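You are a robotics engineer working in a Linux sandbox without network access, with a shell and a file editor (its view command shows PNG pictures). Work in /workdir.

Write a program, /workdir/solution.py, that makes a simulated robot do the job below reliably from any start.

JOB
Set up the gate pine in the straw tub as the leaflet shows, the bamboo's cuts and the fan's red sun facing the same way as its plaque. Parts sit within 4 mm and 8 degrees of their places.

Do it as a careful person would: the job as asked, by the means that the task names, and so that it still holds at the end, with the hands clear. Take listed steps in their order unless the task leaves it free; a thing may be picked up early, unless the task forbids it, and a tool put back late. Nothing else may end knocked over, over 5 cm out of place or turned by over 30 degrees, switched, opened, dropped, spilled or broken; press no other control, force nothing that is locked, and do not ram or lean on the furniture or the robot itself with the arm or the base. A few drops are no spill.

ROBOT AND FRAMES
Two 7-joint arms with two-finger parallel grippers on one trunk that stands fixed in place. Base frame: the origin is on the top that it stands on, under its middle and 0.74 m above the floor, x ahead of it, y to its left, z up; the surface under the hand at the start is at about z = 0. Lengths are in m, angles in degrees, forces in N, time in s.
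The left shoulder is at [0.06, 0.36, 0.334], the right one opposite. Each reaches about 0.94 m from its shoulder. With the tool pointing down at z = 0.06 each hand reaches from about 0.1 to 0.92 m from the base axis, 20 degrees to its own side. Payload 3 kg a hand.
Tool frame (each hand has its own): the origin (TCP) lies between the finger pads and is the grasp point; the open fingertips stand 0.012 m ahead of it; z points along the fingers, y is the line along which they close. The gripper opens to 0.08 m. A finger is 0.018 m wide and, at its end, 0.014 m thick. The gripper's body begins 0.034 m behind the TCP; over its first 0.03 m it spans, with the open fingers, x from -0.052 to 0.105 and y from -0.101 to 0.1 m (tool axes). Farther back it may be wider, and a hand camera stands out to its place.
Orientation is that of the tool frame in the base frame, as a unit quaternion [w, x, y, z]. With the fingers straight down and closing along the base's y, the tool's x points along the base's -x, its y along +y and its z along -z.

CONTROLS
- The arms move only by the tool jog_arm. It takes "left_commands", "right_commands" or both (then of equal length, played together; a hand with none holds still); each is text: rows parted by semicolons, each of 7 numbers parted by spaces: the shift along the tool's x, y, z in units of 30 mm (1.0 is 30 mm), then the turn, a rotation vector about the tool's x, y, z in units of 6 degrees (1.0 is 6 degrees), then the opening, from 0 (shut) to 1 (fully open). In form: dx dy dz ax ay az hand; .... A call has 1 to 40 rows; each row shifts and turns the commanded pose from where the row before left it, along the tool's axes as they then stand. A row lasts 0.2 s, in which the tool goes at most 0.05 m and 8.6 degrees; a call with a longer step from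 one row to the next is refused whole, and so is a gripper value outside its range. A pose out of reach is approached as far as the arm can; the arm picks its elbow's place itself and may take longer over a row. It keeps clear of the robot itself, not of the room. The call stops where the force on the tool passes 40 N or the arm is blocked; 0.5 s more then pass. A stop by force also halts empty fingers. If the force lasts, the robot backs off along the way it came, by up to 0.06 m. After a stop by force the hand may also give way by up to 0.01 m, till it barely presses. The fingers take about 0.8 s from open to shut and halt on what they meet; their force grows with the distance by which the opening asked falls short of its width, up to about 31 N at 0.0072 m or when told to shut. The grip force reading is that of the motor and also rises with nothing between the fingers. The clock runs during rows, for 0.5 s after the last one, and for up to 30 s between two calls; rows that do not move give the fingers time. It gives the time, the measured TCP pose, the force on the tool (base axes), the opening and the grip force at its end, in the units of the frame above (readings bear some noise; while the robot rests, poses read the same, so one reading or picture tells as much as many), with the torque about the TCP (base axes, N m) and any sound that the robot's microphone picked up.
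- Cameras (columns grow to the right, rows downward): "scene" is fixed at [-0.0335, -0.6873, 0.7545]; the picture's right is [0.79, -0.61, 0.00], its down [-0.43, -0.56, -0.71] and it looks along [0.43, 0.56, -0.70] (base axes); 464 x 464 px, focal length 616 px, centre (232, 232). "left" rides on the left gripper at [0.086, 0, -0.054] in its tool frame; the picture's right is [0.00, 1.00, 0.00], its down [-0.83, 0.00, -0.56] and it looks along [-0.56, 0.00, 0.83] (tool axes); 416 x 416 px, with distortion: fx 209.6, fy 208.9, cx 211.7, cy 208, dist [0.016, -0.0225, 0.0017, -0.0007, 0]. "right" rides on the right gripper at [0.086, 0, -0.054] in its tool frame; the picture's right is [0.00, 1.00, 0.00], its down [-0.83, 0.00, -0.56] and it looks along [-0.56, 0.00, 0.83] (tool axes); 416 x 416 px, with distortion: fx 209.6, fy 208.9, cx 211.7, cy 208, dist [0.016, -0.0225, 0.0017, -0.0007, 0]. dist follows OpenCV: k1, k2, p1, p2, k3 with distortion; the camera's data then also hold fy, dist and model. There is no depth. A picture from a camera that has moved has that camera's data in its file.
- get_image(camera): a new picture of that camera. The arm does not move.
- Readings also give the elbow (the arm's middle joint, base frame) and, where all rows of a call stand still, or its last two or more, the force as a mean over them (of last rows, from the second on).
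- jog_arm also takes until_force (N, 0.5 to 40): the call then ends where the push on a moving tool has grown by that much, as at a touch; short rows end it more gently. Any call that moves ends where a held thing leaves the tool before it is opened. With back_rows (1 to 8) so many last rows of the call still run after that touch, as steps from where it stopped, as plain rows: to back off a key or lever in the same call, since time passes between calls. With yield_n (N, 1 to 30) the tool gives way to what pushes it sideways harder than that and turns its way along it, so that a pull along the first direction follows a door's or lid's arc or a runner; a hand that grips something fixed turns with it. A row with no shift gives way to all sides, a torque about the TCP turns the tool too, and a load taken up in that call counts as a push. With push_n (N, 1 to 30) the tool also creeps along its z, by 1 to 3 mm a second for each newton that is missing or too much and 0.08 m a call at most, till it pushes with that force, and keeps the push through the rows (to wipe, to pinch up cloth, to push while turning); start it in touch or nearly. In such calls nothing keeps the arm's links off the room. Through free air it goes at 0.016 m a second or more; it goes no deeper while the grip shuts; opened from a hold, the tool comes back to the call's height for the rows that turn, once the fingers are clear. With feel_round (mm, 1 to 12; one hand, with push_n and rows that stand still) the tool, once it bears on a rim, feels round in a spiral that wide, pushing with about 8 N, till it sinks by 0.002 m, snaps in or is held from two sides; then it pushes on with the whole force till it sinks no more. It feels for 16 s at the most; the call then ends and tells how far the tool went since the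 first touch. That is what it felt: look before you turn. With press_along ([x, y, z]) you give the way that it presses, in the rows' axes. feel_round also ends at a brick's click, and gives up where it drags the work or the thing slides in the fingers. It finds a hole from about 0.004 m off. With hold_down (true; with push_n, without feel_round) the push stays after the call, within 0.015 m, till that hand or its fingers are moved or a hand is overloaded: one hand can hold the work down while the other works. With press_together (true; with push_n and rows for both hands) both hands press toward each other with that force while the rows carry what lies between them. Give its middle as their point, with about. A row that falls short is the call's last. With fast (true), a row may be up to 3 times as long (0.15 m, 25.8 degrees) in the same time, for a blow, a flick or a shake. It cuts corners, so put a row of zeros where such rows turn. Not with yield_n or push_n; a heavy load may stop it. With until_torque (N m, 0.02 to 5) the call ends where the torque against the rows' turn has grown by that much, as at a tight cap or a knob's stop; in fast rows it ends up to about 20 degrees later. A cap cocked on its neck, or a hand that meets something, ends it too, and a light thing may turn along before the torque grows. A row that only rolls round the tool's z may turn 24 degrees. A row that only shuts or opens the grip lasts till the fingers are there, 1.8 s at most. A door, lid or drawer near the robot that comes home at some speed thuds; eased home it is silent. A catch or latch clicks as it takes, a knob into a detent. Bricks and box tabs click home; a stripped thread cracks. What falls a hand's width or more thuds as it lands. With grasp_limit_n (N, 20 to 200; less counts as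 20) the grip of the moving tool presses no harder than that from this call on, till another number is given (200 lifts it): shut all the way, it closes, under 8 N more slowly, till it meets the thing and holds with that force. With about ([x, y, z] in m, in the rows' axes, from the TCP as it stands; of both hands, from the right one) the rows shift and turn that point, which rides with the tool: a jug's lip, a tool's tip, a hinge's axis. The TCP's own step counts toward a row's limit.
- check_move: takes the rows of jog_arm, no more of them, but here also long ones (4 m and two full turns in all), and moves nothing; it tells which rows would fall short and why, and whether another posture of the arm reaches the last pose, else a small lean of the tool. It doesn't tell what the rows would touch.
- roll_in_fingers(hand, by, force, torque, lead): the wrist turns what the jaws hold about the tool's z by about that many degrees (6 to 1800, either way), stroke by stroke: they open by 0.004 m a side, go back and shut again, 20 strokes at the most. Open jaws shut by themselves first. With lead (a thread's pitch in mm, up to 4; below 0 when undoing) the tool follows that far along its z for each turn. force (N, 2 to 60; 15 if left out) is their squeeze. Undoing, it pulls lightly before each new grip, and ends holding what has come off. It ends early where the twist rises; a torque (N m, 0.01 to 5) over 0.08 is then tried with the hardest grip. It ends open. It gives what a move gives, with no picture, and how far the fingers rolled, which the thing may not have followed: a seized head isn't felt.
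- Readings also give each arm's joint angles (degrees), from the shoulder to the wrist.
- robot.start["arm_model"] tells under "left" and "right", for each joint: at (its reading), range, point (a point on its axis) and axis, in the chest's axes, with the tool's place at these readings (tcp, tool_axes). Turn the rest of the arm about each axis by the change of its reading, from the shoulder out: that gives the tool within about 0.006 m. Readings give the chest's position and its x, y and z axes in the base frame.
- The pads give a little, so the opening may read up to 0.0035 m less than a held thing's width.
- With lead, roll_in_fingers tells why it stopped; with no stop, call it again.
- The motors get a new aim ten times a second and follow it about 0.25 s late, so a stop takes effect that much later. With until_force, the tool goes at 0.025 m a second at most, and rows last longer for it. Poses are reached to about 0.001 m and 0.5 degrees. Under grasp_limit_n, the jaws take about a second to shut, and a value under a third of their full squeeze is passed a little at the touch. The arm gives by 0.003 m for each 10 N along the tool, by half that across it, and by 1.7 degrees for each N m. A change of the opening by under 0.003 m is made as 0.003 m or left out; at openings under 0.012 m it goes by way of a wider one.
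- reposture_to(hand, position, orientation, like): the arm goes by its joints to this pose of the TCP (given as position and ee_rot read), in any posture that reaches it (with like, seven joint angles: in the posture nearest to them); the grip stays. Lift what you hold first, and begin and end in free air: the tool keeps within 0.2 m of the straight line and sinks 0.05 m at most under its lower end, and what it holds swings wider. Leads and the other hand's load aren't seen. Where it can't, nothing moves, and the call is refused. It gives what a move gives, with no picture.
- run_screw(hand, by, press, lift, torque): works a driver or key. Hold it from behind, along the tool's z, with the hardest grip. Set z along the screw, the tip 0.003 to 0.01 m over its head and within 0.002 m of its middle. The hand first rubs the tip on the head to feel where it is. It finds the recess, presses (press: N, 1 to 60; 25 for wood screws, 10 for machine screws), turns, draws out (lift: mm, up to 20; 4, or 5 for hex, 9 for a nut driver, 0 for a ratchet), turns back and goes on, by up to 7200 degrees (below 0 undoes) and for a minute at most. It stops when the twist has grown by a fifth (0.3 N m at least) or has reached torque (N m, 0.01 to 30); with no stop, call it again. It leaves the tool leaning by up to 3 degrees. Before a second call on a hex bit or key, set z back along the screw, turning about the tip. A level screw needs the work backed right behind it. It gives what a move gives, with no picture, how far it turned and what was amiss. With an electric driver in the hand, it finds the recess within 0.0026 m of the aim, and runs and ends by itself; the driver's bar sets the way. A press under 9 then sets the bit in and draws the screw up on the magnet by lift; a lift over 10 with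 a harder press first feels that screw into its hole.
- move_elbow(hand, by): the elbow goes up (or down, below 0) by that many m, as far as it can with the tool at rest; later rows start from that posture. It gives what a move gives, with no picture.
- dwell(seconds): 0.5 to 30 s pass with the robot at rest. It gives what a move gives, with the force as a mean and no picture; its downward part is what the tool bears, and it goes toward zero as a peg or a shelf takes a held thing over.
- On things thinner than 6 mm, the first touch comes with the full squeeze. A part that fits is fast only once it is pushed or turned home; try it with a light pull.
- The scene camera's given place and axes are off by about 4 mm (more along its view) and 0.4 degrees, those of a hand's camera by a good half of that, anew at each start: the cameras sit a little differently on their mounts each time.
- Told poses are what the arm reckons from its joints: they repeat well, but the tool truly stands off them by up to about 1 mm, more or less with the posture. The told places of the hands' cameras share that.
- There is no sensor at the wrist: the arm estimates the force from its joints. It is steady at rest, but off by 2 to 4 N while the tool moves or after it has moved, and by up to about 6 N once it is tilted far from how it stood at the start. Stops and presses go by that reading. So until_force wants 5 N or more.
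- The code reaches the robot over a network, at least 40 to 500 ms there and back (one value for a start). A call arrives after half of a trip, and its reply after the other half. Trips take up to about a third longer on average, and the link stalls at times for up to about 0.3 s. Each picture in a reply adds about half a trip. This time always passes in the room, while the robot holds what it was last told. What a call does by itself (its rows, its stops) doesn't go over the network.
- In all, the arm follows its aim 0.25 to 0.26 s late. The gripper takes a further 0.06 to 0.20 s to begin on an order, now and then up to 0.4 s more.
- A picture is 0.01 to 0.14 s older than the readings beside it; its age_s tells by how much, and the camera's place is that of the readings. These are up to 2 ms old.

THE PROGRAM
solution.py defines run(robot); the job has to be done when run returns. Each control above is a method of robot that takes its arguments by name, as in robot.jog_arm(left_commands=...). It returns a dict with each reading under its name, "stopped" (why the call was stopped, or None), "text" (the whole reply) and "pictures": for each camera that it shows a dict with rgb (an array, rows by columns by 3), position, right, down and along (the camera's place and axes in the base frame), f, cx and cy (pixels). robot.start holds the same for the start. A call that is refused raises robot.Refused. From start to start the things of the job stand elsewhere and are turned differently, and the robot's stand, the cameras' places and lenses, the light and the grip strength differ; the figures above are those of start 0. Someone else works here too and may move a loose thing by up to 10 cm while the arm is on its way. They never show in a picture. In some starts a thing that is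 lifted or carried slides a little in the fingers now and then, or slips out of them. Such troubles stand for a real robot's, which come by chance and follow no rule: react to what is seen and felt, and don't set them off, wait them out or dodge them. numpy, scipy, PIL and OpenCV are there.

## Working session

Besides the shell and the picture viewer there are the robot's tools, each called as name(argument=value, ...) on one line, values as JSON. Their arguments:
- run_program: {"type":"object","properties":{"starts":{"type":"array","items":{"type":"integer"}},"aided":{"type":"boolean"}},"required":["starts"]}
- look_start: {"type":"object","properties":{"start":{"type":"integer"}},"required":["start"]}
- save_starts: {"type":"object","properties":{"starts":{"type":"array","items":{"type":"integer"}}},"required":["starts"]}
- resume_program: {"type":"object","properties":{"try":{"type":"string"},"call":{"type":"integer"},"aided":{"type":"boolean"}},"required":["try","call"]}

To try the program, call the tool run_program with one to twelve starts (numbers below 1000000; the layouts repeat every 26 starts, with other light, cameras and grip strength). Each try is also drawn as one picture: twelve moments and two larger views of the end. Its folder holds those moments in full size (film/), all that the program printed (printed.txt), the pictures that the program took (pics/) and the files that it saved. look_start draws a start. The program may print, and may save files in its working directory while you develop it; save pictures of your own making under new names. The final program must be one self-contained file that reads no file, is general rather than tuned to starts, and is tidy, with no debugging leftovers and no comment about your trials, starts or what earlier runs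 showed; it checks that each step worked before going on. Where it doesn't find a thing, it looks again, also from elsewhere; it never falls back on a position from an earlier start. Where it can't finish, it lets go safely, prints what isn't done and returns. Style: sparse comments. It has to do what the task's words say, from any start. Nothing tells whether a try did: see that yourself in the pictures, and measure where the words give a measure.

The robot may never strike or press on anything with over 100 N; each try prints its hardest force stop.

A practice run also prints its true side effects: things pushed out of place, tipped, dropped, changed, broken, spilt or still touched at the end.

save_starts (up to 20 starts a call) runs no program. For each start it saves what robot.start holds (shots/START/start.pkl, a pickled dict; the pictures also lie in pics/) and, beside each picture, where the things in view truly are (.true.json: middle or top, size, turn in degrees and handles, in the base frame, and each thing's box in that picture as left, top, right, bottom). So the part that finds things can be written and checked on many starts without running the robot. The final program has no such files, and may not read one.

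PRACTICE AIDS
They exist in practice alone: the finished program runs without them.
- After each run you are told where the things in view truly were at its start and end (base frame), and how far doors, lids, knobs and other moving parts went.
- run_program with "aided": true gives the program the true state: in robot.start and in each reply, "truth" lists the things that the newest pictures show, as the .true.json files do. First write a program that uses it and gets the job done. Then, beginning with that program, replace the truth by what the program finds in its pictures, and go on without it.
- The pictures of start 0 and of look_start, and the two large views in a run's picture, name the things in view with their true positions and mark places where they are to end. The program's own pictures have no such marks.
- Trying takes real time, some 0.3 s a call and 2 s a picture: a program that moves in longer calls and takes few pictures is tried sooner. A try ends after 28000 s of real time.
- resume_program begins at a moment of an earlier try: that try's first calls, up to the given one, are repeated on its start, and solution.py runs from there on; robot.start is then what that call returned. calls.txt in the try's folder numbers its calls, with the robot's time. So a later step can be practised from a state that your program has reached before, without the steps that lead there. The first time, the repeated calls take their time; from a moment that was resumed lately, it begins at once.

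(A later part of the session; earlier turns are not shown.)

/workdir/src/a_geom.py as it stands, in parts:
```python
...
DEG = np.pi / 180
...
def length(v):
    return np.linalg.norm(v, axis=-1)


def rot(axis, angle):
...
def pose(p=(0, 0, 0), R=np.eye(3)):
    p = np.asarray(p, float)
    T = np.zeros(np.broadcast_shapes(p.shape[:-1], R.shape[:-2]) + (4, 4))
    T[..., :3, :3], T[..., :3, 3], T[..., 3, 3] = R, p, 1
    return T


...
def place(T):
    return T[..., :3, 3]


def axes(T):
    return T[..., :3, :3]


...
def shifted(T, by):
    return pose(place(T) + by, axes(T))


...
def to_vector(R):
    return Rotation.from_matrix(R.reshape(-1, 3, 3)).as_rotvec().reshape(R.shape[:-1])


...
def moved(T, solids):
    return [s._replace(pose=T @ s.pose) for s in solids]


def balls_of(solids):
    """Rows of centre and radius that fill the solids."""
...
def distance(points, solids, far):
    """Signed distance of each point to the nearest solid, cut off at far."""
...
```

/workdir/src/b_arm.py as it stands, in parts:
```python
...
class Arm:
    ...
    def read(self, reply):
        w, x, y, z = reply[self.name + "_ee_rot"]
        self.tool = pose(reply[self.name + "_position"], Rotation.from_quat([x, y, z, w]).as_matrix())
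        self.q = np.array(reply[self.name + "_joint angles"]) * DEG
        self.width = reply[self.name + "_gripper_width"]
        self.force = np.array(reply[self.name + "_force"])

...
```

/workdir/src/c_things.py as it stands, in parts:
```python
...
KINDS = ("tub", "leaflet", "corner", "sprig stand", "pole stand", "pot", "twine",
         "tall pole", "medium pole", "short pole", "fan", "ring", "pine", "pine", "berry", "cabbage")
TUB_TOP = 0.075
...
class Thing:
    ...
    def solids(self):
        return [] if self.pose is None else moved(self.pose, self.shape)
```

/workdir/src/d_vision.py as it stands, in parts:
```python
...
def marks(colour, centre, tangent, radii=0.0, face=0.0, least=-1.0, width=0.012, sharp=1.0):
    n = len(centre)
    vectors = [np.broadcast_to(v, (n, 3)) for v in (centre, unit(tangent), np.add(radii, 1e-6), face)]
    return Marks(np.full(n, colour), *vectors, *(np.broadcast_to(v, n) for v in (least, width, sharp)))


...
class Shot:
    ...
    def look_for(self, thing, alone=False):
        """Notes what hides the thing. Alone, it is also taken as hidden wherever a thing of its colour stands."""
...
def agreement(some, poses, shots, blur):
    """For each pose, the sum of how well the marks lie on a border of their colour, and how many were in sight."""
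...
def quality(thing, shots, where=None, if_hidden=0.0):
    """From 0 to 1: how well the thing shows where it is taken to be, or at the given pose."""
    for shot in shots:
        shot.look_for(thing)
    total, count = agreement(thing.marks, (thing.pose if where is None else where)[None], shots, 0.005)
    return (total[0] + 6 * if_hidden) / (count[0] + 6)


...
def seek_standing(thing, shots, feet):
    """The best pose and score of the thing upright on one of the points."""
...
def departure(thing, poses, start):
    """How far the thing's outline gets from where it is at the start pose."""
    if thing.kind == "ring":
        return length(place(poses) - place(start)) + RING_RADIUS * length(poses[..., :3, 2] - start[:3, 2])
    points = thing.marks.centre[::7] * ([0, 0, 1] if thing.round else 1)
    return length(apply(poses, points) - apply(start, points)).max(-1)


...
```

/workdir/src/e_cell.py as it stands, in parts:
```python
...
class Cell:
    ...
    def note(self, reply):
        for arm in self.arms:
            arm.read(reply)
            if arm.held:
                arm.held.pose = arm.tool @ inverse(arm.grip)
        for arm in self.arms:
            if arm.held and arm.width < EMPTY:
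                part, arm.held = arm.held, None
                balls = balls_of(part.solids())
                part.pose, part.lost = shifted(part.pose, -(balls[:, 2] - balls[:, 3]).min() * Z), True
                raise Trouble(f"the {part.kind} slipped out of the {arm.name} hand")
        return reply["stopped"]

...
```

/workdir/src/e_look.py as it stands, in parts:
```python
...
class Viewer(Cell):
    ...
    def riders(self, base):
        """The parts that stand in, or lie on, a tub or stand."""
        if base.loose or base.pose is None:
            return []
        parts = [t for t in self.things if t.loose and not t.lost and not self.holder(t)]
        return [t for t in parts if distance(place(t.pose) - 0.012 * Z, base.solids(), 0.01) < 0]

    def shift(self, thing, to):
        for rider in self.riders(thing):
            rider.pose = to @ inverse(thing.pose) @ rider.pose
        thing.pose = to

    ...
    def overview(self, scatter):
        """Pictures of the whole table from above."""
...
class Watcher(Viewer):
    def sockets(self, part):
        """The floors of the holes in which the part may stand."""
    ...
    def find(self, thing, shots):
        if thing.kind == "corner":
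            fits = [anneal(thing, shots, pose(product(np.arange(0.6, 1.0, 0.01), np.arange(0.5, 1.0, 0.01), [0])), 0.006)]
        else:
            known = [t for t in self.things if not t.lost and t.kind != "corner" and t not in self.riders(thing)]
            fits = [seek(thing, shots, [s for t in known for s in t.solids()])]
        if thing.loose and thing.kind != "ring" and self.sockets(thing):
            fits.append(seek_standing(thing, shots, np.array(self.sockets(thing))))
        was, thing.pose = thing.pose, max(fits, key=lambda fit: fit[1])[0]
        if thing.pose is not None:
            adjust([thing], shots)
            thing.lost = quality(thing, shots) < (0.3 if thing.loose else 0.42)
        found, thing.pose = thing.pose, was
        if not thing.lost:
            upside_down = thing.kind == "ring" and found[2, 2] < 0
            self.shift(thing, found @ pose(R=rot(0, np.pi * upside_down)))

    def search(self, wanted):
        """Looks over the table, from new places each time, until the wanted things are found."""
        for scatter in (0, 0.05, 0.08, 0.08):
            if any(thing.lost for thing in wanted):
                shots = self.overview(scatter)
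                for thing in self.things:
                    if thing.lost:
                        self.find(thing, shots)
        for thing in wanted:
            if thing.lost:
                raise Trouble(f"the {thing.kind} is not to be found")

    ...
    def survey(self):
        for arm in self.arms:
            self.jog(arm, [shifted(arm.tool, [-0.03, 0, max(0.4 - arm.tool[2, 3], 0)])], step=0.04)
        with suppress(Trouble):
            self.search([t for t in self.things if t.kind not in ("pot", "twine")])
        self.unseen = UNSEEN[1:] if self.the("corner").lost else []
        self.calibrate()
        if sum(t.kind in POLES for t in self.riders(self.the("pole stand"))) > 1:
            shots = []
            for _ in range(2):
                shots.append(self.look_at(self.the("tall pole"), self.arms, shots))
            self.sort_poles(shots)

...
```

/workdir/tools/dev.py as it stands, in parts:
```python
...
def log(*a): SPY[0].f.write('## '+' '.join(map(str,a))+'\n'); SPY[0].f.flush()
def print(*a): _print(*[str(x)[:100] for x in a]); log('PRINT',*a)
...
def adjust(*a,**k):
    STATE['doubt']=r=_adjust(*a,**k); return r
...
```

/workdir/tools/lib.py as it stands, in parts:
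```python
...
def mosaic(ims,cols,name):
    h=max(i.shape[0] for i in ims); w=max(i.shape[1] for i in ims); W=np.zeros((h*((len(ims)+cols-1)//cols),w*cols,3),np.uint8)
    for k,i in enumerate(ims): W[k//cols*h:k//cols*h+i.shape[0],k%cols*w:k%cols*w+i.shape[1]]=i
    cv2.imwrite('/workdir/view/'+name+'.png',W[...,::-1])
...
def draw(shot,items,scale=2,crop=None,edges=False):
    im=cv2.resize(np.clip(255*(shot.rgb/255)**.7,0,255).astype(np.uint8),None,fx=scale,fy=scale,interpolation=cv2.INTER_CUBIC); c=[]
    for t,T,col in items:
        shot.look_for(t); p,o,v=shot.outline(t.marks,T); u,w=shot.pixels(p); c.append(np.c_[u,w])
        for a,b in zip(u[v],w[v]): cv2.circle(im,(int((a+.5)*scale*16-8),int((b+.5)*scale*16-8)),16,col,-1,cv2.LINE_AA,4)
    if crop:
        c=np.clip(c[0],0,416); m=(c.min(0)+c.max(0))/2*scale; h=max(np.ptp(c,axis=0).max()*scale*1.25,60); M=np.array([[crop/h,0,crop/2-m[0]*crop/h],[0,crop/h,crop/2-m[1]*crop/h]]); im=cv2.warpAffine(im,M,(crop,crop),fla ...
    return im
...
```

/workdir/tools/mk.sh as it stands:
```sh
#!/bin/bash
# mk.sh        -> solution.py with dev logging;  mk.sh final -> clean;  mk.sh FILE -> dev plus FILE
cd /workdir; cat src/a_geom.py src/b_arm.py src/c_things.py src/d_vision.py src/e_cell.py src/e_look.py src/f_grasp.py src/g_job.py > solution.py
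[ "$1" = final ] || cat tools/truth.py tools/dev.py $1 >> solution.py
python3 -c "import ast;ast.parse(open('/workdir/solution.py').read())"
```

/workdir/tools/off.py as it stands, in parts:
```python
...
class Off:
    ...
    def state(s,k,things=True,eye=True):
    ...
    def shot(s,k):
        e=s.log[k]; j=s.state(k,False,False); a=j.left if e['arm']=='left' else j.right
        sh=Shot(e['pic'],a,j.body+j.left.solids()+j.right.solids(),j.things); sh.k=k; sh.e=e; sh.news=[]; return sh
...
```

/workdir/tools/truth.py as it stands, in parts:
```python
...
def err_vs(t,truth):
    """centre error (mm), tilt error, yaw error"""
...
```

```bash
cd /workdir; python3 - <<'E'
import re
p='src/e_look.py'; s=open(p).read()
s=s.replace("""        return [t for t in parts if distance(place(t.pose) - 0.012 * Z, base.solids(), 0.01) < 0]
""","""        return [t for t in parts if distance(np.maximum(place(t.pose) - 0.012 * Z, [-9, -9, 0.01]), base.solids(), 0.01) < 0]
""")
s=s.replace("""            fits.append(seek_standing(thing, shots, np.array(self.sockets(thing))))
""","""            standing, score = seek_standing(thing, shots, np.array(self.sockets(thing)))
            fits.append((standing, score if thing.round else 2 * score))
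""")
s=s.replace("""    def search(self, wanted):
        \"\"\"Looks over the table, from new places each time, until the wanted things are found.\"\"\"
        for scatter in (0, 0.05, 0.08, 0.08):
            if any(thing.lost for thing in wanted):
                shots = self.overview(scatter)
                for thing in self.things:
                    if thing.lost:
                        self.find(thing, shots)
""","""    def find_lost(self, shots, arms):
        for loose in (False, True):
            lost = [thing for thing in self.things if thing.lost and thing.loose == loose]
            for thing in lost:
                self.find(thing, shots)
            if arms and any(not thing.lost for thing in self.things):
                adjust([thing for thing in self.things if not thing.lost], shots, arms=arms)

    def search(self, wanted, arms=()):
        \"\"\"Looks over the table, from new places each time, until the wanted things are found.\"\"\"
        for scatter in (0, 0.05, 0.08, 0.08):
            if any(thing.lost for thing in wanted):
                self.find_lost(self.overview(scatter), arms)
""")
s=s.replace("""self.search([t for t in self.things if t.kind not in ("pot", "twine")])""","""self.search([t for t in self.things if t.kind not in ("pot", "twine")], self.arms)""")
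open(p,'w').write(s)
p='src/c_things.py'; s=open(p).read()
s=s.replace('''"short pole", "fan", "ring", "pine", "pine", "berry", "cabbage")''','''"short pole", "ring", "pine", "pine", "berry", "cabbage", "fan")''')
open(p,'w').write(s)
E
cat > /tmp/t15.py <<'E'
exec(open('/workdir/tools/off.py').read())
for r in sys.argv[1:]:
    o=Off(r); j=o.job; S=[o.shot(k) for k in range(8)]; t0=time.time()
    j.find_lost(S,j.arms); print(r,time.time()-t0,[(place(a.eye)*1000).round(1).tolist()+(to_vector(axes(a.eye))/DEG).round(2).tolist() for a in j.arms])
    print('  cal',[(place(e)*1000).round(1).tolist()+(to_vector(axes(e))/DEG).round(2).tolist() for e in o.log[-1]['eye'].values()])
    for t in j.things:
        e=None if t.lost else err_vs(t,o.log[7]['truth'])
        print('  ',t.kind,'LOST' if t.lost else 'q%.2f'%quality(t,S),e and (e[0].round(1).tolist(),round(e[1],1),round(e[2],1)))
E
python3 /tmp/t15.py 019_start78 019_start79
```

```text
019_start78 46.43918204307556 [[1.1, 2.8, -0.8, 0.13, 0.27, 0.22], [-2.1, -2.0, 3.2, -0.27, 0.01, 0.3]]
  cal [[0.0, 0.0, 0.0, 0.0, 0.0, 0.0], [0.0, 0.0, 0.0, 0.0, 0.0, 0.0]]
   tub q0.86 ([0.1, -0.4, -0.5], 0, np.float64(-0.2))
   leaflet q0.92 ([2.5, -0.4, -0.5], 0, np.float64(0.1))
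   corner q0.82 None
   sprig stand q0.78 ([0.3, -1.2, -0.0], 0, np.float64(-0.1))
   pole stand q0.75 ([1.3, -0.5, -0.0], 0, np.float64(0.3))
   pot q0.65 ([2.7, 1.8, 0.0], 0, 0)
   twine q0.64 ([-3.6, 3.2, -0.0], 0, 0)
   tall pole q0.59 ([1.6, -0.6, 0.2], np.float64(0.2), np.float64(2.6))
   medium pole q0.57 ([2.4, 1.8, 0.3], np.float64(1.8), np.float64(-0.2))
   short pole q0.62 ([1.3, 0.5, -0.3], np.float64(1.3), np.float64(5.1))
   ring q0.78 ([1.1, 1.7, -3.0], np.float64(11.3), 0)
   pine q0.82 ([1.5, -0.9, -3.0], np.float64(1.3), 0)
   pine q0.76 ([0.8, -1.2, -1.8], np.float64(2.0), 0)
   berry q0.93 ([2.0, -1.3, -0.6], np.float64(0.3), 0)
   cabbage q0.72 ([1.8, 1.1, -8.2], np.float64(-7.0), 0)
   fan q0.41 ([0.3, -1.3, -1.4], np.float64(0.4), np.float64(179.9))
019_start79 41.345459938049316 [[-0.7, 1.9, -4.2, -0.03, -0.08, -0.12], [-0.1, 1.3, -1.4, -0.14, -0.02, -0.03]]
  cal [[0.0, 0.0, 0.0, 0.0, 0.0, 0.0], [0.0, 0.0, 0.0, 0.0, 0.0, 0.0]]
   tub q0.82 ([-0.3, -0.2, -0.5], 0, np.float64(0.4))
   leaflet q0.92 ([1.2, 0.3, -0.5], 0, np.float64(-0.3))
   corner q0.87 None
   sprig stand q0.82 ([-0.0, -1.0, -0.0], 0, np.float64(0.1))
   pole stand q0.75 ([0.3, 0.9, -0.0], 0, np.float64(-0.5))
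   pot q0.58 ([-0.8, 2.4, 0.0], 0, 0)
   twine q0.61 ([-2.6, 4.3, -0.0], 0, 0)
   tall pole q0.70 ([-0.2, 0.4, -1.1], np.float64(0.5), np.float64(0.2))
   medium pole q0.72 ([-0.2, 0.5, 0.1], np.float64(0.1), np.float64(2.7))
   short pole q0.64 ([-0.7, 0.8, 3.8], np.float64(1.1), np.float64(3.0))
   ring q0.92 ([-1.0, 0.1, -0.0], np.float64(1.0), 0)
   pine q0.81 ([-0.2, -0.7, -2.2], np.float64(1.6), 0)
   pine q0.81 ([0.9, -0.6, -2.2], np.float64(0.3), 0)
   berry q0.91 ([0.7, -0.7, -0.3], np.float64(-1.2), 0)
   cabbage q0.60 ([1.7, -0.3, -0.5], np.float64(-0.4), 0)
   fan q0.46 ([0.3, -2.0, 0.1], np.float64(1.1), np.float64(0.2))
```

```bash
cd /workdir; python3 - <<'E'
p='src/e_look.py'; s=open(p).read()
a=s.index("    def find_lost(self"); b=s.index("        for thing in wanted:\n            if thing.lost:")
s=s[:a]+'''    def search(self, wanted, arms=()):
        """Looks over the table, from new places each time, until the wanted things are found."""
        for scatter in (0, 0.05, 0.08, 0.08):
            if any(thing.lost for thing in wanted):
                shots = self.overview(scatter)
                fixtures = [t for t in self.things if t.lost and not t.loose and self.find(t, shots)]
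                if fixtures and arms:
                    adjust(fixtures, shots, arms=arms)
                for part in self.things:
                    if part.lost and part.loose:
                        self.find(part, shots)
'''+s[b:]
s=s.replace("""            thing.lost = quality(thing, shots) < (0.3 if thing.loose else 0.42)
        found, thing.pose = thing.pose, was
        if not thing.lost:
            upside_down = thing.kind == "ring" and found[2, 2] < 0
            self.shift(thing, found @ pose(R=rot(0, np.pi * upside_down)))
""","""            thing.lost = quality(thing, shots) < (0.3 if thing.loose else 0.42)
            if thing.loose:
                upside_down = thing.kind == "ring" and thing.pose[2, 2] < 0
                thing.pose = shifted(thing.pose, max(-thing.bottom(), 0) * Z) @ pose(R=rot(0, np.pi * upside_down))
        found, thing.pose = thing.pose, was
        if not thing.lost:
            self.shift(thing, found)
        return not thing.lost
""")
open(p,'w').write(s)
p='src/c_things.py'; s=open(p).read()
s=s.replace("""        return [] if self.pose is None else moved(self.pose, self.shape)
""","""        return [] if self.pose is None else moved(self.pose, self.shape)

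    def bottom(self):
        balls = balls_of(self.solids())
        return (balls[:, 2] - balls[:, 3]).min()
""")
open(p,'w').write(s)
p='src/e_cell.py'; s=open(p).read()
s=s.replace("""                balls = balls_of(part.solids())
                part.pose, part.lost = shifted(part.pose, -(balls[:, 2] - balls[:, 3]).min() * Z), True
""","""                part.pose, part.lost = shifted(part.pose, -part.bottom() * Z), True
""")
open(p,'w').write(s)
E
tools/mk.sh
```

```text
(no output)
```

run_program(starts=[104,107], aided=true)

```text
start 104: the program ran to its end; ended at 1512 s after 556 calls; force stops 0; side effects: none; picture: runs/020_start104/film.png
truly, at the start (base frame, m): straw tub middle [0.263, -0.027, 0.038], turned -76.0 degrees; tall bamboo pole middle [0.372, 0.279, 0.125], turned -87.0 degrees; medium bamboo pole middle [0.343, 0.232, 0.108], turned -162.0 degrees; short bamboo pole middle [0.401, 0.326, 0.09], turned -102.0 degrees; straw rope ring middle [0.167, 0.196, 0.007], turned -1.0 degrees; pine sprig middle [0.454, -0.173, 0.019], turned 171.0 degrees; pine sprig middle [0.343, -0.402, 0.019], turned -90.0 degrees; berry sprig middle [0.579, -0.237, 0.018], turned 39.0 degrees; ornamental cabbage middle [0.456, -0.041, 0.014], turned -151.0 degrees; gold fan middle [0.36, -0.32, 0.069], turned -115.0 degrees; leaflet middle [0.646, 0.116, 0.133], turned -84.0 degrees; pole stand middle [0.372, 0.279, 0.02], turned -122.0 degrees; twine ball middle [0.66, -0.51, 0.035], turned -90.0 degrees; sprig stand middle [0.32, -0.25, 0.021], turned -90.0 degrees
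truly, at the end (base frame, m): straw tub middle [0.263, -0.027, 0.038], turned -76.0 degrees; tall bamboo pole middle [0.288, -0.021, 0.147], turned -75.0 degrees; medium bamboo pole middle [0.251, -0.012, 0.13], turned -78.0 degrees; short bamboo pole middle [0.259, -0.045, 0.112], turned -79.0 degrees; straw rope ring middle [0.265, -0.026, 0.082], turned -139.0 degrees; pine sprig middle [0.273, 0.043, 0.108], turned -53.0 degrees; pine sprig middle [0.239, 0.522, 0.019], turned 24.0 degrees; berry sprig middle [0.579, -0.237, 0.018], turned 39.0 degrees; ornamental cabbage middle [0.456, -0.041, 0.014], turned -151.0 degrees; gold fan middle [0.36, -0.32, 0.069], turned -115.0 degrees
no view of the pine
no view of the pine
no view of the pine
no view of the pine
no view of the pine
no view of the pine
no view of the pine
no view of the pine
no view of the pine
no view of the pine
no view of the pine
no view of the pine
no view of the pine
no view of the pine
no view of the pine
no view of the pine
no view of the pine
Not done: right pine, fan, cabbage, berry

start 107: the program ran to its end; ended at 1453 s after 763 calls; force stops 0; side effects: none; picture: runs/020_start107/film.png
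truly, at the start (base frame, m): straw tub middle [0.422, 0.147, 0.038], turned 101.0 degrees; tall bamboo pole middle [0.444, 0.407, 0.125], turned -66.0 degrees; medium bamboo pole middle [0.434, 0.353, 0.108], turned -141.0 degrees; short bamboo pole middle [0.455, 0.461, 0.09], turned -81.0 degrees; straw rope ring middle [0.263, 0.323, 0.007], turned -97.0 degrees; pine sprig middle [0.148, -0.074, 0.019], turned 24.0 degrees; pine sprig middle [0.14, 0.165, 0.019], turned 180.0 degrees; berry sprig middle [0.315, -0.295, 0.018], turned 111.0 degrees; ornamental cabbage middle [0.465, -0.165, 0.014], turned -24.0 degrees; gold fan middle [0.36, -0.17, 0.069], turned -115.0 degrees; pole stand middle [0.444, 0.407, 0.02], turned -101.0 degrees; leaflet middle [0.646, 0.249, 0.133], turned -91.0 degrees; sprig stand middle [0.32, -0.1, 0.021], turned -90.0 degrees; clay flower pot middle [0.66, 0.68, 0.07], turned -90.0 degrees
truly, at the end (base frame, m): straw tub middle [0.422, 0.147, 0.038], turned 101.0 degrees; tall bamboo pole middle [0.398, 0.141, 0.147], turned 101.0 degrees; medium bamboo pole middle [0.434, 0.132, 0.13], turned 101.0 degrees; short bamboo pole middle [0.427, 0.164, 0.112], turned 103.0 degrees; straw rope ring middle [0.419, 0.148, 0.082], turned 109.0 degrees; pine sprig middle [0.384, 0.206, 0.108], turned -37.0 degrees; pine sprig middle [0.41, 0.075, 0.108], turned 176.0 degrees; berry sprig middle [0.468, 0.099, 0.091], turned -126.0 degrees; ornamental cabbage middle [0.487, 0.16, 0.078], turned 97.0 degrees; gold fan middle [0.447, 0.21, 0.093], turned 102.0 degrees
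no clear way for the left arm
no clear way for the left arm
the berry has moved
The gate pine is set up.
```

```bash
cd /workdir; grep "^##" runs/020_start104/spy.txt | cut -c4-190 | uniq | tail -n +18
```

```text
NEWS cabbage e[-4.7, -0.5, 5.9] t-6.5 y0.0 !!!
calibrated e[0.4, -0.6, -0.5] t0.0 y0.0 [[-0.3, -1.9, -1.5], [-2.2, 0.9, -1.2]]
poles ['e[2.2, 1.6, 0.9] t1.1 y7.2 !!!', 'e[1.6, 1.4, 0.6] t0.3 y6.0 !!!', 'e[0.6, -0.6, 1.9] t0.2 y7.4 !!!']
===== tall pole tall pole t=123
fit tall pole [16, 17] ok q [0.71, 0.61] sd [0.88, 0.69, 0.45] 0.9 e[0.4, 0.2, 0.6] t2.1 y3.5 tub 
plan_pick tall pole tall pole left price 0.4 at [-1.0, 4.0, 189.0] lean 64 w28 total 0.9 cpu 1
plan_place left price 0.5 at [-0.0, 4.0, 189.0] lean 64 w28
insert
fit tall pole [21, 22, 20] ok q [0.81, 0.72, 0.35] sd [0.52, 0.5, 0.31] 1.1 e[0.4, 0.5, 0.8] t-0.6 y-0.9 tub e[0.6, -0.7, -0.5] t0.0 y-0.1
gauge 3.9
slippage 0.0 e[0.9, -0.3, 0.9] t0.1 y-0.8
fit tall pole [26, 27] ok q [0.74, 0.83] sd [0.56, 0.56, 0.29] 0.9 e[1.0, -0.7, -0.5] t0.7 y0.3 tub e[1.0, -0.7, -0.5] t0.0 y-0.2
misfit tall pole 0.18 [ 0.2  2.  -1. ] 1.4
plan_pick medium pole medium pole left price 1.5 at [0.0, 0.0, 152.0] lean 50 w28 total 3.5 cpu 2
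plan_pick short pole short pole left price 0.8 at [-3.0, 2.0, 119.0] lean 64 w28 total 12.9 cpu 3
plan_pick short pole short pole left price 0.7 at [-4.0, 1.0, 74.0] lean 77 w28 total 6.2 cpu 3
plan_pick medium pole medium pole left price 1.0 at [-2.0, -3.0, 154.0] lean 64 w28 total 3.6 cpu 2
===== short pole short pole t=208
fit short pole [28, 29] ok q [0.68, 0.68] sd [0.86, 0.67, 0.52] 0.6 e[1.8, -0.6, -1.4] t1.3 y-2.5 tub 
plan_pick short pole short pole left price 0.6 at [-4.0, 1.0, 74.0] lean 77 w28 total 6.3 cpu 3
NEWS pine e[-1.9, 35.1, 2.3] t2.6 y0.0 !!!
NEWS pine e[4.9, -0.3, 2.3] t2.6 y0.0 !!!
plan_place None
plan_handover right price 2.9 at [1.0, -4.0, 136.0] lean 64 w28 cpu 1
hand_over
NEWS ring e[4.4, -5.5, 3.9] t5.6 y0.0 !!!
fit short pole [33, 34, 32] ok q [0.72, 0.6, 0.37] sd [0.38, 0.38, 0.33] 0.6 e[-1.3, -1.0, 0.3] t-0.4 y0.3 tub e[-0.1, -1.2, -0.5] t0.0 y-0.2
gauge 2.9
slippage 0.0 e[-1.4, -1.0, 0.3] t-0.4 y0.3
NEWS cabbage e[3.8, 3.8, 5.9] t-6.5 y0.0 !!!
plan_place right price 1.9 at [1.0, -4.0, 136.0] lean 64 w28
insert
NEWS cabbage e[-6.0, -2.5, 5.9] t-6.5 y0.0 !!!
NEWS cabbage e[-0.8, 4.4, 5.8] t-6.3 y0.0 !!!
fit short pole [39, 40, 38] ok q [0.73, 0.78, 0.25] sd [0.44, 0.46, 0.29] 1.3 e[-0.2, -1.5, 1.3] t0.3 y-3.7 tub e[-0.2, -0.8, -0.5] t0.0 y-0.0
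gauge 3.0
NEWS cabbage e[-6.7, -1.9, 6.0] t-5.2 y0.0 !!!
slippage 0.0 e[0.6, -0.4, 1.3] t0.3 y-3.9
fit short pole [44, 45] ok q [0.62, 0.67] sd [0.62, 0.63, 0.23] 1.0 e[-0.4, -1.1, -0.9] t0.7 y3.5 tub e[-0.7, -1.3, -0.5] t0.0 y0.1
misfit short pole 0.93 [-1.9  1.3 -1.4] 7.4
plan_pick short pole short pole left price 4.2 at [0.0, 0.0, 117.0] lean 50 w28 total 6.1 cpu 3
plan_place left price 2.0 at [0.0, 0.0, 117.0] lean 50 w28
insert
fit short pole [49, 50, 48] ok q [0.85, 0.81, 0.16] sd [0.39, 0.38, 0.25] 1.1 e[-0.3, -1.1, 1.1] t-0.0 y2.9 tub e[0.6, -0.9, -0.5] t0.0 y-0.2
gauge 2.8
slippage 14.8 e[-3.6, -2.1, -2.1] t4.7 y22.0 !!!
fit short pole [54, 55] ok q [0.64, 0.75] sd [0.59, 0.61, 0.22] 0.8 e[-0.2, -1.1, -0.5] t1.0 y2.2 tub e[-0.8, -1.3, -0.5] t0.0 y0.1
misfit short pole 0.14 [-0.8  1.9 -1. ] -0.9
===== medium pole medium pole t=460
NEWS ring e[4.7, 2.9, 3.8] t3.6 y0.0 !!!
fit medium pole [56, 57] ok q [0.67, 0.61] sd [0.81, 0.64, 0.42] 0.7 e[2.0, 1.1, -0.0] t0.6 y-0.5 tub 
plan_pick medium pole medium pole left price 0.7 at [-2.0, -3.0, 154.0] lean 64 w28 total 3.4 cpu 2
NEWS pine e[1.1, 9.5, 2.3] t2.6 y0.0 !!!
NEWS cabbage e[0.7, 6.4, 5.9] t-5.2 y0.0 !!!
NEWS pine e[4.2, -0.2, 2.3] t2.7 y0.0
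plan_place left price 2.6 at [-2.0, -3.0, 154.0] lean 64 w28
insert
fit medium pole [61, 62, 60] ok q [0.77, 0.82, 0.32] sd [0.54, 0.52, 0.35] 1.4 e[1.0, -2.6, 0.9] t-0.2 y-1.4 tub e[0.8, -1.8, -0.5] t0.0 y-0.4
gauge 8.1
plan_place left price 3.0 at [-5.0, -5.0, 153.0] lean 62 w28
insert
fit medium pole [65, 66, 64] ok q [0.63, 0.79, 0.35] sd [0.51, 0.5, 0.3] 0.8 e[1.6, -2.6, 0.7] t-0.3 y1.7 tub e[0.6, -1.9, -0.5] t0.0 y-0.0
gauge 1.8
slippage 0.0 e[1.1, -2.5, 1.1] t0.1 y1.9
fit medium pole [70, 71] NO q [0.69, 0.57] sd [0.71, 1.13, 0.28] 0.9 e[2.6, -0.7, -0.5] t1.4 y0.4 tub e[0.9, -1.2, -0.5] t0.0 y-0.2
fit medium pole [70, 71, 72] ok q [0.71, 0.57, 0.79] sd [0.68, 0.76, 0.22] 0.7 e[1.5, -1.0, -0.2] t0.6 y-0.6 tub e[0.6, -1.0, -0.5] t0.0 y-0.1
misfit medium pole 0.32 [ 0.4  1.7 -0.2] -2.5
===== ring ring t=576
fit ring [73, 74] ok q [0.91, 0.9] sd [0.4, 0.4, 0.45] 0.0 e[-0.2, -0.7, -0.5] t0.2 y0.0 tub 
plan_pick ring ring right price 0.6 at [39.0, -23.0, 8.0] lean 0 w12 total 7.3 cpu 2
plan_place None
plan_handover left price 3.7 at [17.0, 46.0, 0.0] lean 90 w12 cpu 1
hand_over
fit ring [78, 79, 77] ok q [0.89, 0.88, 0.85] sd [0.32, 0.32, 0.34] 0.0 e[0.1, -2.6, 1.2] t0.0 y0.0 tub e[0.6, -1.0, -0.5] t0.0 y-0.1
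gauge 4.3
slippage 0.0 e[0.1, -2.7, 1.2] t0.0 y0.0
plan_place left price 3.5 at [42.0, 25.0, -2.0] lean 90 w15
insert
NEWS pine e[0.2, 32.3, 2.2] t2.7 y0.0 !!!
fit ring [84, 85, 83] ok q [0.89, 0.86, 0.64] sd [0.39, 0.38, 0.31] 0.0 e[-0.5, -1.4, -0.3] t0.2 y0.0 tub e[-0.1, -1.5, -0.5] t0.0 y0.3
gauge 2.4
slippage 0.0 e[-0.3, -1.1, 0.5] t-0.1 y0.0
fit ring [89, 90] ok q [0.76, 0.73] sd [0.46, 0.48, 0.44] 0.0 e[-0.0, -0.5, -1.5] t3.1 y0.0 tub e[0.1, -0.9, -0.5] t0.0 y-0.0
misfit ring 0.97 [ 3.7  1.1 -0.5] 0.2
nudge
plan_nudge ('left', np.float64(2.3)) [ 2.  -3.4 -0.5]
fit ring [92, 93] ok q [0.74, 0.66] sd [0.46, 0.46, 0.82] 0.0 e[0.7, -2.0, -0.4] t1.7 y0.0 tub e[-0.3, -2.0, -0.5] t0.0 y-0.2
misfit ring 0.15 [-0.3  0.2  0.6] 0.4
plan_pick pine left pine left price 1.2 at [1.0, 2.0, 119.0] lean 90 w38 total 2.3 cpu 5
plan_pick pine right pine right price 4.9 at [1.0, 2.0, 119.0] lean 78 w38 total 5.9 cpu 8
plan_pick pine right pine right price 1.1 at [1.0, 2.0, 119.0] lean 78 w38 total 2.2 cpu 5
plan_pick pine left pine right price 4.9 at [1.0, 2.0, 119.0] lean 78 w38 total 6.1 cpu 8
===== pine left pine t=752
fit pine [94, 95] ok q [0.83, 0.72] sd [0.46, 0.69, 0.46] 0.0 e[0.1, -1.4, -0.5] t0.4 y0.0 tub 
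plan_pick pine left pine left price 1.2 at [1.0, 2.0, 119.0] lean 90 w38 total 2.3 cpu 5
plan_place left price 0.5 at [-1.0, 2.0, 119.0] lean 90 w38
insert
fit pine [99, 100, 98] ok q [0.63, 0.56, 0.34] sd [0.47, 0.56, 0.78] 0.0 e[0.4, -0.4, 2.1] t0.1 y0.0 tub e[-0.1, -1.1, -0.5] t0.0 y0.0
gauge 4.1
slippage 8.6 e[-0.2, -1.0, -6.8] t1.4 y0.0 !!!
fit pine [104, 105] ok q [0.48, 0.4] sd [0.7, 0.96, 0.69] 0.0 e[0.6, -0.4, 0.4] t0.7 y0.0 tub e[0.3, -0.2, -0.5] t0.0 y0.1
misfit pine 0.06 [0.2 0.9 0.9] -0.0
===== pine right pine t=870
NEWS pine e[0.3, -0.5, 0.9] t3.6 y0.0
fit pine [106, 107] ok q [0.8, 0.7] sd [0.56, 0.57, 0.42] 0.0 e[0.8, -1.1, -0.3] t0.5 y0.0 tub 
plan_pick pine right pine right price 0.6 at [0.0, 3.0, 12.0] lean 120 w10 total 4.9 cpu 8
plan_place None
plan_handover left price 1.1 at [1.0, 0.0, 121.0] lean 30 w38 cpu 5
hand_over
NEWS twine ?
fit pine [111, 112, 110] ok q [0.67, 0.67, 0.78] sd [0.53, 0.9, 0.42] 0.0 e[0.6, -1.9, 2.2] t0.1 y0.0 tub 
gauge 67.8
plan_place None
plan_handover left price 1.1 at [1.0, 0.0, 121.0] lean 30 w38 cpu 4
hand_over
fit pine [115, 116, 114] ok q [0.73, 0.44, 0.66] sd [0.41, 0.77, 0.51] 0.0 e[0.9, -2.2, -0.5] t0.3 y0.0 tub 
gauge 3.6
slippage 0.0 e[0.8, -2.1, -0.6] t0.3 y0.0
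plan_place left price 0.5 at [1.0, 0.0, 122.0] lean 30 w39
insert
PRINT no view of the pine
plan_place left price 0.5 at [1.0, 0.0, 122.0] lean 30 w39
insert
PRINT no view of the pine
plan_place left price 0.5 at [1.0, 0.0, 122.0] lean 30 w39
insert
PRINT no view of the pine
plan_place left price 0.5 at [1.0, 0.0, 122.0] lean 30 w39
insert
PRINT no view of the pine
plan_place left price 0.5 at [1.0, 0.0, 122.0] lean 30 w39
insert
PRINT no view of the pine
plan_place left price 0.5 at [1.0, 0.0, 122.0] lean 30 w39
insert
PRINT no view of the pine
plan_place left price 0.5 at [1.0, 0.0, 122.0] lean 30 w39
insert
PRINT no view of the pine
plan_place left price 0.5 at [1.0, 0.0, 122.0] lean 30 w39
insert
PRINT no view of the pine
plan_place left price 0.5 at [1.0, 0.0, 122.0] lean 30 w39
insert
PRINT no view of the pine
plan_place left price 0.5 at [1.0, 0.0, 122.0] lean 30 w39
insert
PRINT no view of the pine
plan_place left price 0.5 at [1.0, 0.0, 122.0] lean 30 w39
insert
PRINT no view of the pine
plan_place left price 0.5 at [1.0, 0.0, 122.0] lean 30 w39
insert
PRINT no view of the pine
plan_place left price 0.5 at [1.0, 0.0, 122.0] lean 30 w39
insert
PRINT no view of the pine
plan_place left price 0.5 at [1.0, 0.0, 122.0] lean 30 w39
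insert
PRINT no view of the pine
plan_place left price 0.5 at [1.0, 0.0, 122.0] lean 30 w39
insert
PRINT no view of the pine
plan_place left price 0.5 at [1.0, 0.0, 122.0] lean 30 w39
insert
PRINT no view of the pine
plan_place left price 0.5 at [1.0, 0.0, 122.0] lean 30 w39
insert
PRINT no view of the pine
put_down
PRINT Not done: right pine, fan, cabbage, berry
END real 1071 cpu 590 pics 157
```

```bash
cd /workdir; grep "^##" runs/020_start107/spy.txt | cut -c4-190 | uniq | grep -E "!!!|PRINT|=====|misfit|NO|END|MOVED|^gauge|LOST" | cut -c1-150; grep -n -B12 -A3 -m1 "no view" runs/020_start104/spy.txt | cut -c1-220
```

```text
find pot q0.57 e[5.2, 2.4, 0.0] t0.0 y0.0 !!!
poles ['e[1.1, -2.0, 0.8] t0.4 y-10.4 !!!', 'e[-0.2, -1.0, 0.1] t0.9 y-9.0 !!!', 'e[-0.5, -1.9, 0.5] t0.5 y-11.6 !!!']
===== tall pole tall pole t=119
NEWS pine e[-33.4, -18.3, 0.4] t0.3 y0.0 !!!
gauge 24.8
gauge 1.7
misfit tall pole 0.12 [-1.2  0.8 -1. ] 0.3
===== medium pole medium pole t=236
NEWS pine e[3.9, -4.6, 0.3] t0.3 y0.0 !!!
gauge 2.9
misfit medium pole 0.06 [-0.7  0.5 -0.8] 0.2
===== short pole short pole t=338
PRINT no clear way for the left arm
PRINT no clear way for the left arm
gauge 3.8
misfit short pole 0.31 [-2.3 -0.4 -0.4] 2.5
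===== ring ring t=476
gauge 2.9
NEWS berry e[16.5, 0.4, -0.4] t-0.7 y0.0 !!!
gauge 6.1
misfit ring 0.88 [-3.2  1.5  0.5] -0.1
misfit ring 0.45 [1.8 0.  0.4] -0.2
===== pine right pine t=642
gauge 1.7
misfit pine 0.13 [ 0.8 -0.8  2.9] -0.5
===== pine left pine t=773
gauge 18.6
gauge 4.4
misfit pine 0.25 [0.8 0.8 4.9] 0.1
===== fan fan t=889
gauge 1.8
misfit fan 0.08 [-0.2  0.3 -0.3] 0.6
===== cabbage cabbage t=977
gauge 4.9
gauge 2.6
NEWS berry e[23.6, 55.0, -0.5] t-0.6 y0.0 !!!
fit cabbage [137, 138] NO q [0.56, 0.63] sd [1.46, 1.02, 0.56] 0.0 e[0.6, -2.6, -0.0] t1.5 y0.0 tub e[0.5, -2.3, -0.5] t0.0 y0.3
fit cabbage [137, 138, 139] NO q [0.56, 0.63, 0.62] sd [1.23, 0.91, 0.36] 0.0 e[0.7, -2.2, -0.1] t1.1 y0.0 tub e[0.4, -2.1, -0.5] t0.0 y0.3
fit cabbage [137, 138, 139, 140] NO q [0.56, 0.63, 0.62, 0.64] sd [1.17, 0.81, 0.33] 0.0 e[0.6, -2.2, -0.0] t1.2 y0.0 tub e[0.5, -2.3, -0.5] t0.0 y0.3
fit cabbage [137, 138, 139, 140, 141] NO q [0.56, 0.62, 0.61, 0.64, 0.61] sd [1.16, 0.79, 0.32] 0.0 e[0.6, -2.0, -0.1] t1.2 y0.0 tub e[0.5, -2.0, -0.5
misfit cabbage 0.11 [-0.2  1.5 -0.1] 0.0
===== berry berry t=1119
fit berry [142, 143] NO q [0.29, 0.49] sd [1.47, 1.58, 0.57] 0.0 e[18.7, 51.5, -3.1] t4.6 y0.0 !!! tub 
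fit berry [142, 143, 144] ok q [0.37, 0.48, 0.85] sd [0.74, 0.93, 0.44] 0.0 e[-2.7, 10.9, -9.1] t-10.6 y0.0 !!! tub 
NEWS berry e[-3.8, -0.6, -9.1] t-10.6 y0.0 !!!
PRINT the berry has moved
gauge 3.3
NEWS leaflet e[-62.9, -58.4, -0.5] t0.0 y-0.7 !!!
misfit berry 0.26 [ 0.3 -1.8  1.7] -0.4
===== tall pole tall pole t=1254
misfit tall pole 0.21 [ 1.8  0.2 -1. ] -1.7
===== medium pole medium pole t=1268
misfit medium pole 0.09 [-0.2  1.4 -0.5] -0.1
===== short pole short pole t=1277
fit short pole [162, 163] NO q [0.63, 0.73] sd [0.73, 1.07, 0.35] 1.0 e[2.0, -1.3, 0.8] t1.0 y2.1 tub e[1.7, -1.7, -0.5] t0.0 y0.3
misfit short pole 0.28 [-3.4  0.3 -0.4] 2.1
===== ring ring t=1307
misfit ring 0.44 [ 1.5 -0.9 -0.4] -0.2
===== pine right pine t=1331
misfit pine 0.18 [-0.5  0.7 -0.5] -0.3
===== pine left pine t=1354
fit pine [169, 170] ok q [0.48, 0.5] sd [0.69, 0.86, 1.01] 0.0 e[1.4, 0.1, 6.3] t0.3 y0.0 !!! tub e[0.8, -0.6, -0.5] t0.0 y0.3
misfit pine 0.31 [0.1 0.6 6.9] 0.1
===== berry berry t=1375
fit berry [171, 172] NO q [0.7, 0.73] sd [0.86, 1.03, 0.59] 0.0 e[-1.3, -1.1, 1.9] t0.9 y0.0 tub e[-1.5, -1.3, -0.5] t0.0 y0.2
NEWS leaflet e[-0.9, 13.3, -0.5] t0.0 y1.1 !!!
misfit berry 0.28 [-0.8 -1.5  1.5] -0.2
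===== cabbage cabbage t=1407
fit cabbage [174, 175] NO q [0.57, 0.59] sd [1.55, 1.27, 0.61] 0.0 e[0.9, -2.1, -0.3] t1.3 y0.0 tub e[0.2, -2.3, -0.5] t0.0 y0.2
fit cabbage [174, 175, 176] NO q [0.52, 0.57, 0.65] sd [1.46, 1.02, 0.52] 0.0 e[0.6, -2.1, 0.6] t2.2 y0.0 tub e[0.3, -2.5, -0.5] t0.0 y0.2
fit cabbage [174, 175, 176, 177] NO q [0.53, 0.57, 0.65, 0.58] sd [1.2, 0.89, 0.38] 0.0 e[0.7, -1.7, 0.2] t1.8 y0.0 tub e[0.4, -2.2, -0.5] t0.0 y0.2
NEWS leaflet e[3.4, -3.6, -0.5] t0.0 y0.7 !!!
fit cabbage [174, 175, 176, 177, 178] NO q [0.54, 0.58, 0.66, 0.58, 0.58] sd [1.13, 0.86, 0.37] 0.0 e[0.6, -1.7, 0.1] t1.6 y0.0 tub e[0.3, -1.9, -0.5]
misfit cabbage 0.15 [-0.7  1.4  0.1] 0.1
===== fan fan t=1436
misfit fan 0.06 [-0.1  0.7 -0.3] 0.3
PRINT The gate pine is set up.
END real 705 cpu 245 pics 181
598-462 get_image {'camera': 'right'} shot 119
599-## plan_place left price 0.5 at [1.0, 0.0, 122.0] lean 30 w39
600-## insert
601-463 reposture_to {'hand': 'left', 'like': [46, -2, -4, 122, 47, 62, -79]} t=973.5 p=[0.4009, -0.0842, 0.3671] q=[40, -2, 1, 122, 48, 62, -79] w=0.0372 F=[1.4, 1.8, -0.4]  
602-464 reposture_to {'hand': 'left', 'like': [48, 18, 9, 107, 12, 82, 26]} t=976.9 p=[0.3183, -0.1035, 0.2371] q=[50, 18, 6, 107, 13, 82, 26] w=0.0372 F=[-0.2, 0.2, 0.3]  
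603-465 get_image {'camera': 'left'} shot 120
604-466 reposture_to {'hand': 'right', 'like': [36, -57, 14, 126, -10, 93, 44]} t=994.6 p=[0.2334, -0.1664, 0.6169] q=[36, -57, 14, 127, -10, 93, 44] w=0.0795 F=[-0.2, -1.7, -2.4]  
605-467 reposture_to {'hand': 'right', 'like': [65, -61, 23, 138, -16, 71, 65]} t=996.4 p=[0.0875, -0.0491, 0.5942] q=[67, -61, 22, 138, -17, 71, 66] w=0.0795 F=[-1.3, 0.2, -2.0]  
606-468 reposture_to {'hand': 'right', 'like': [65, -39, 22, 158, -30, 69, 107]} t=998.3 p=[0.184, -0.0627, 0.3288] q=[63, -39, 24, 158, -29, 68, 106] w=0.0795 F=[-0.4, -0.9, -3.4]  
607-469 jog_arm {'right_commands': '2 rows'} t=999.4 p=[0.1901, -0.0649, 0.3115] q=[62, -38, 24, 160, -30, 66, 108] w=0.0795 F=[0.2, -0.8, -2.1]  
608-470 get_image {'camera': 'right'} shot 121
609-471 jog_arm {'right_commands': '2 rows'} t=1001.2 p=[0.1839, -0.0634, 0.3297] q=[63, -40, 24, 158, -28, 68, 106] w=0.0795 F=[1.1, -1.6, -4.0]  
610:## PRINT no view of the pine
611-472 reposture_to {'hand': 'right', 'like': [89, -48, 6, 128, -14, 78, 17]} t=1023.5 p=[0.0652, -0.0148, 0.5973] q=[92, -47, 4, 128, -15, 79, 19] w=0.0795 F=[-1.1, -2.7, -2.6]  
612-473 reposture_to {'hand': 'right', 'like': [0, -55, 0, 125, 0, 100, 0]} t=1027.1 p=[0.3034, -0.3606, 0.6033] q=[0, -55, 0, 125, 0, 100, 0] w=0.0795 F=[-0.1, -0.9, -2.4]  
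613-474 get_image {'camera': 'right'} shot 122
```

```bash
cd /workdir; cat > /tmp/t16.py <<'E'
exec(open('/workdir/tools/off.py').read())
import re
ims=[]
for r in sys.argv[1:]:
    o=Off(r); k=None
    for l in open(o.dir+'/spy.txt'):
        m=re.search(r'shot (\d+)',l)
        if m: k=int(m[1])
        if l.startswith('## NEWS') and k+1<len(o.log):
            kind=l[8:].split(' e[')[0].split(' ?')[0]
            j=o.state(k); sh=o.shot(k); j=o.state(k)
            for i,t in enumerate(j.things):
                new=o.log[k+1]['things'][i][1]
                if t.kind==kind and departure(t,new,t.pose)>.007:
                    sh.look_for(t); a=agreement(t.marks,np.array([t.pose,new]),[sh],.005); d=departure(t,new,t.pose)
                    e=err_vs(t,o.log[k]['truth'])
                    print(len(ims),r[-3:],k,kind,'n',len(t.marks.least),'tot',a[0].round(0),'cnt',a[1],'d %.0f'%(d*1000),'dist %.2f'%length(place(t.pose)-sh.eye),'olderr',e and e[0].round(0))
                    ims.append(draw(sh,[(t,t.pose,(0,255,255)),(t,new,(255,0,255))],3,260))
mosaic(ims,6,'a')
E
python3 /tmp/t16.py 020_start104 020_start107
```

```text
0 104 11 cabbage n 70 tot [11. 36.] cnt [36. 38.] d 11 dist 0.30 olderr [2. 3. 6.]
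1 104 30 pine n 76 tot [ 1. 12.] cnt [28. 16.] d 45 dist 0.82 olderr [ 0. -1.  3.]
2 104 31 pine n 76 tot [ 0. 43.] cnt [55. 64.] d 44 dist 0.65 olderr [-2. 35.  2.]
3 104 33 ring n 64 tot [24. 50.] cnt [62. 64.] d 9 dist 0.68 olderr [1. 2. 4.]
4 104 37 cabbage n 70 tot [11. 38.] cnt [58. 58.] d 15 dist 0.82 olderr [-5. -0.  6.]
5 104 38 cabbage n 70 tot [ 8. 53.] cnt [58. 58.] d 15 dist 0.42 olderr [4. 4. 6.]
6 104 39 cabbage n 70 tot [12. 35.] cnt [53. 45.] d 11 dist 0.45 olderr [-6. -2.  6.]
7 104 43 cabbage n 70 tot [19. 53.] cnt [58. 58.] d 11 dist 0.35 olderr [-1.  4.  6.]
8 104 56 ring n 64 tot [23. 53.] cnt [61. 59.] d 10 dist 0.33 olderr [ 4. -6.  4.]
9 104 58 pine n 76 tot [ 5. 23.] cnt [39. 32.] d 11 dist 0.75 olderr [ 5. -0.  2.]
10 104 58 cabbage n 70 tot [ 7. 35.] cnt [58. 58.] d 14 dist 0.49 olderr [-7. -2.  6.]
11 104 59 pine n 76 tot [ 8. 43.] cnt [64. 64.] d 10 dist 0.65 olderr [ 1. 10.  2.]
12 104 84 pine n 76 tot [ 5. 18.] cnt [44. 26.] d 79 dist 0.63 olderr [ 4. -0.  2.]
13 104 106 pine n 76 tot [14. 57.] cnt [57. 64.] d 79 dist 0.15 olderr [ 0. 32.  2.]
14 104 112 twine n 60 tot [23. 46.] cnt [60. 60.] d 12 dist 0.84 olderr [-5.  4. -0.]
15 107 17 pine n 76 tot [ 1. 10.] cnt [14. 10.] d 64 dist 0.70 olderr [ 0. -2.  0.]
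16 107 32 pine n 76 tot [ 8. 37.] cnt [56. 64.] d 65 dist 0.66 olderr [-33. -18.   0.]
17 107 67 berry n 72 tot [ 4. 17.] cnt [27. 20.] d 18 dist 0.73 olderr [-0. -1. -0.]
18 107 69 berry n 72 tot [20. 57.] cnt [60. 60.] d 16 dist 0.63 olderr [16.  0. -0.]
19 107 138 berry n 72 tot [21. 18.] cnt [53. 19.] d 149 dist 0.70 olderr [ 1. -0. -0.]
20 107 145 berry n 72 tot [22. 42.] cnt [59. 60.] d 25 dist 0.24 olderr [-3. 11. -9.]
21 107 155 leaflet n 58 tot [ 3. 14.] cnt [21. 20.] d 90 dist 0.55 olderr [ 1. -1. -0.]
22 107 173 leaflet n 58 tot [ 0. 22.] cnt [16. 31.] d 100 dist 0.36 olderr [-63. -58.  -0.]
23 107 178 leaflet n 58 tot [ 3. 18.] cnt [20. 22.] d 18 dist 0.37 olderr [-1. 13. -0.]
```

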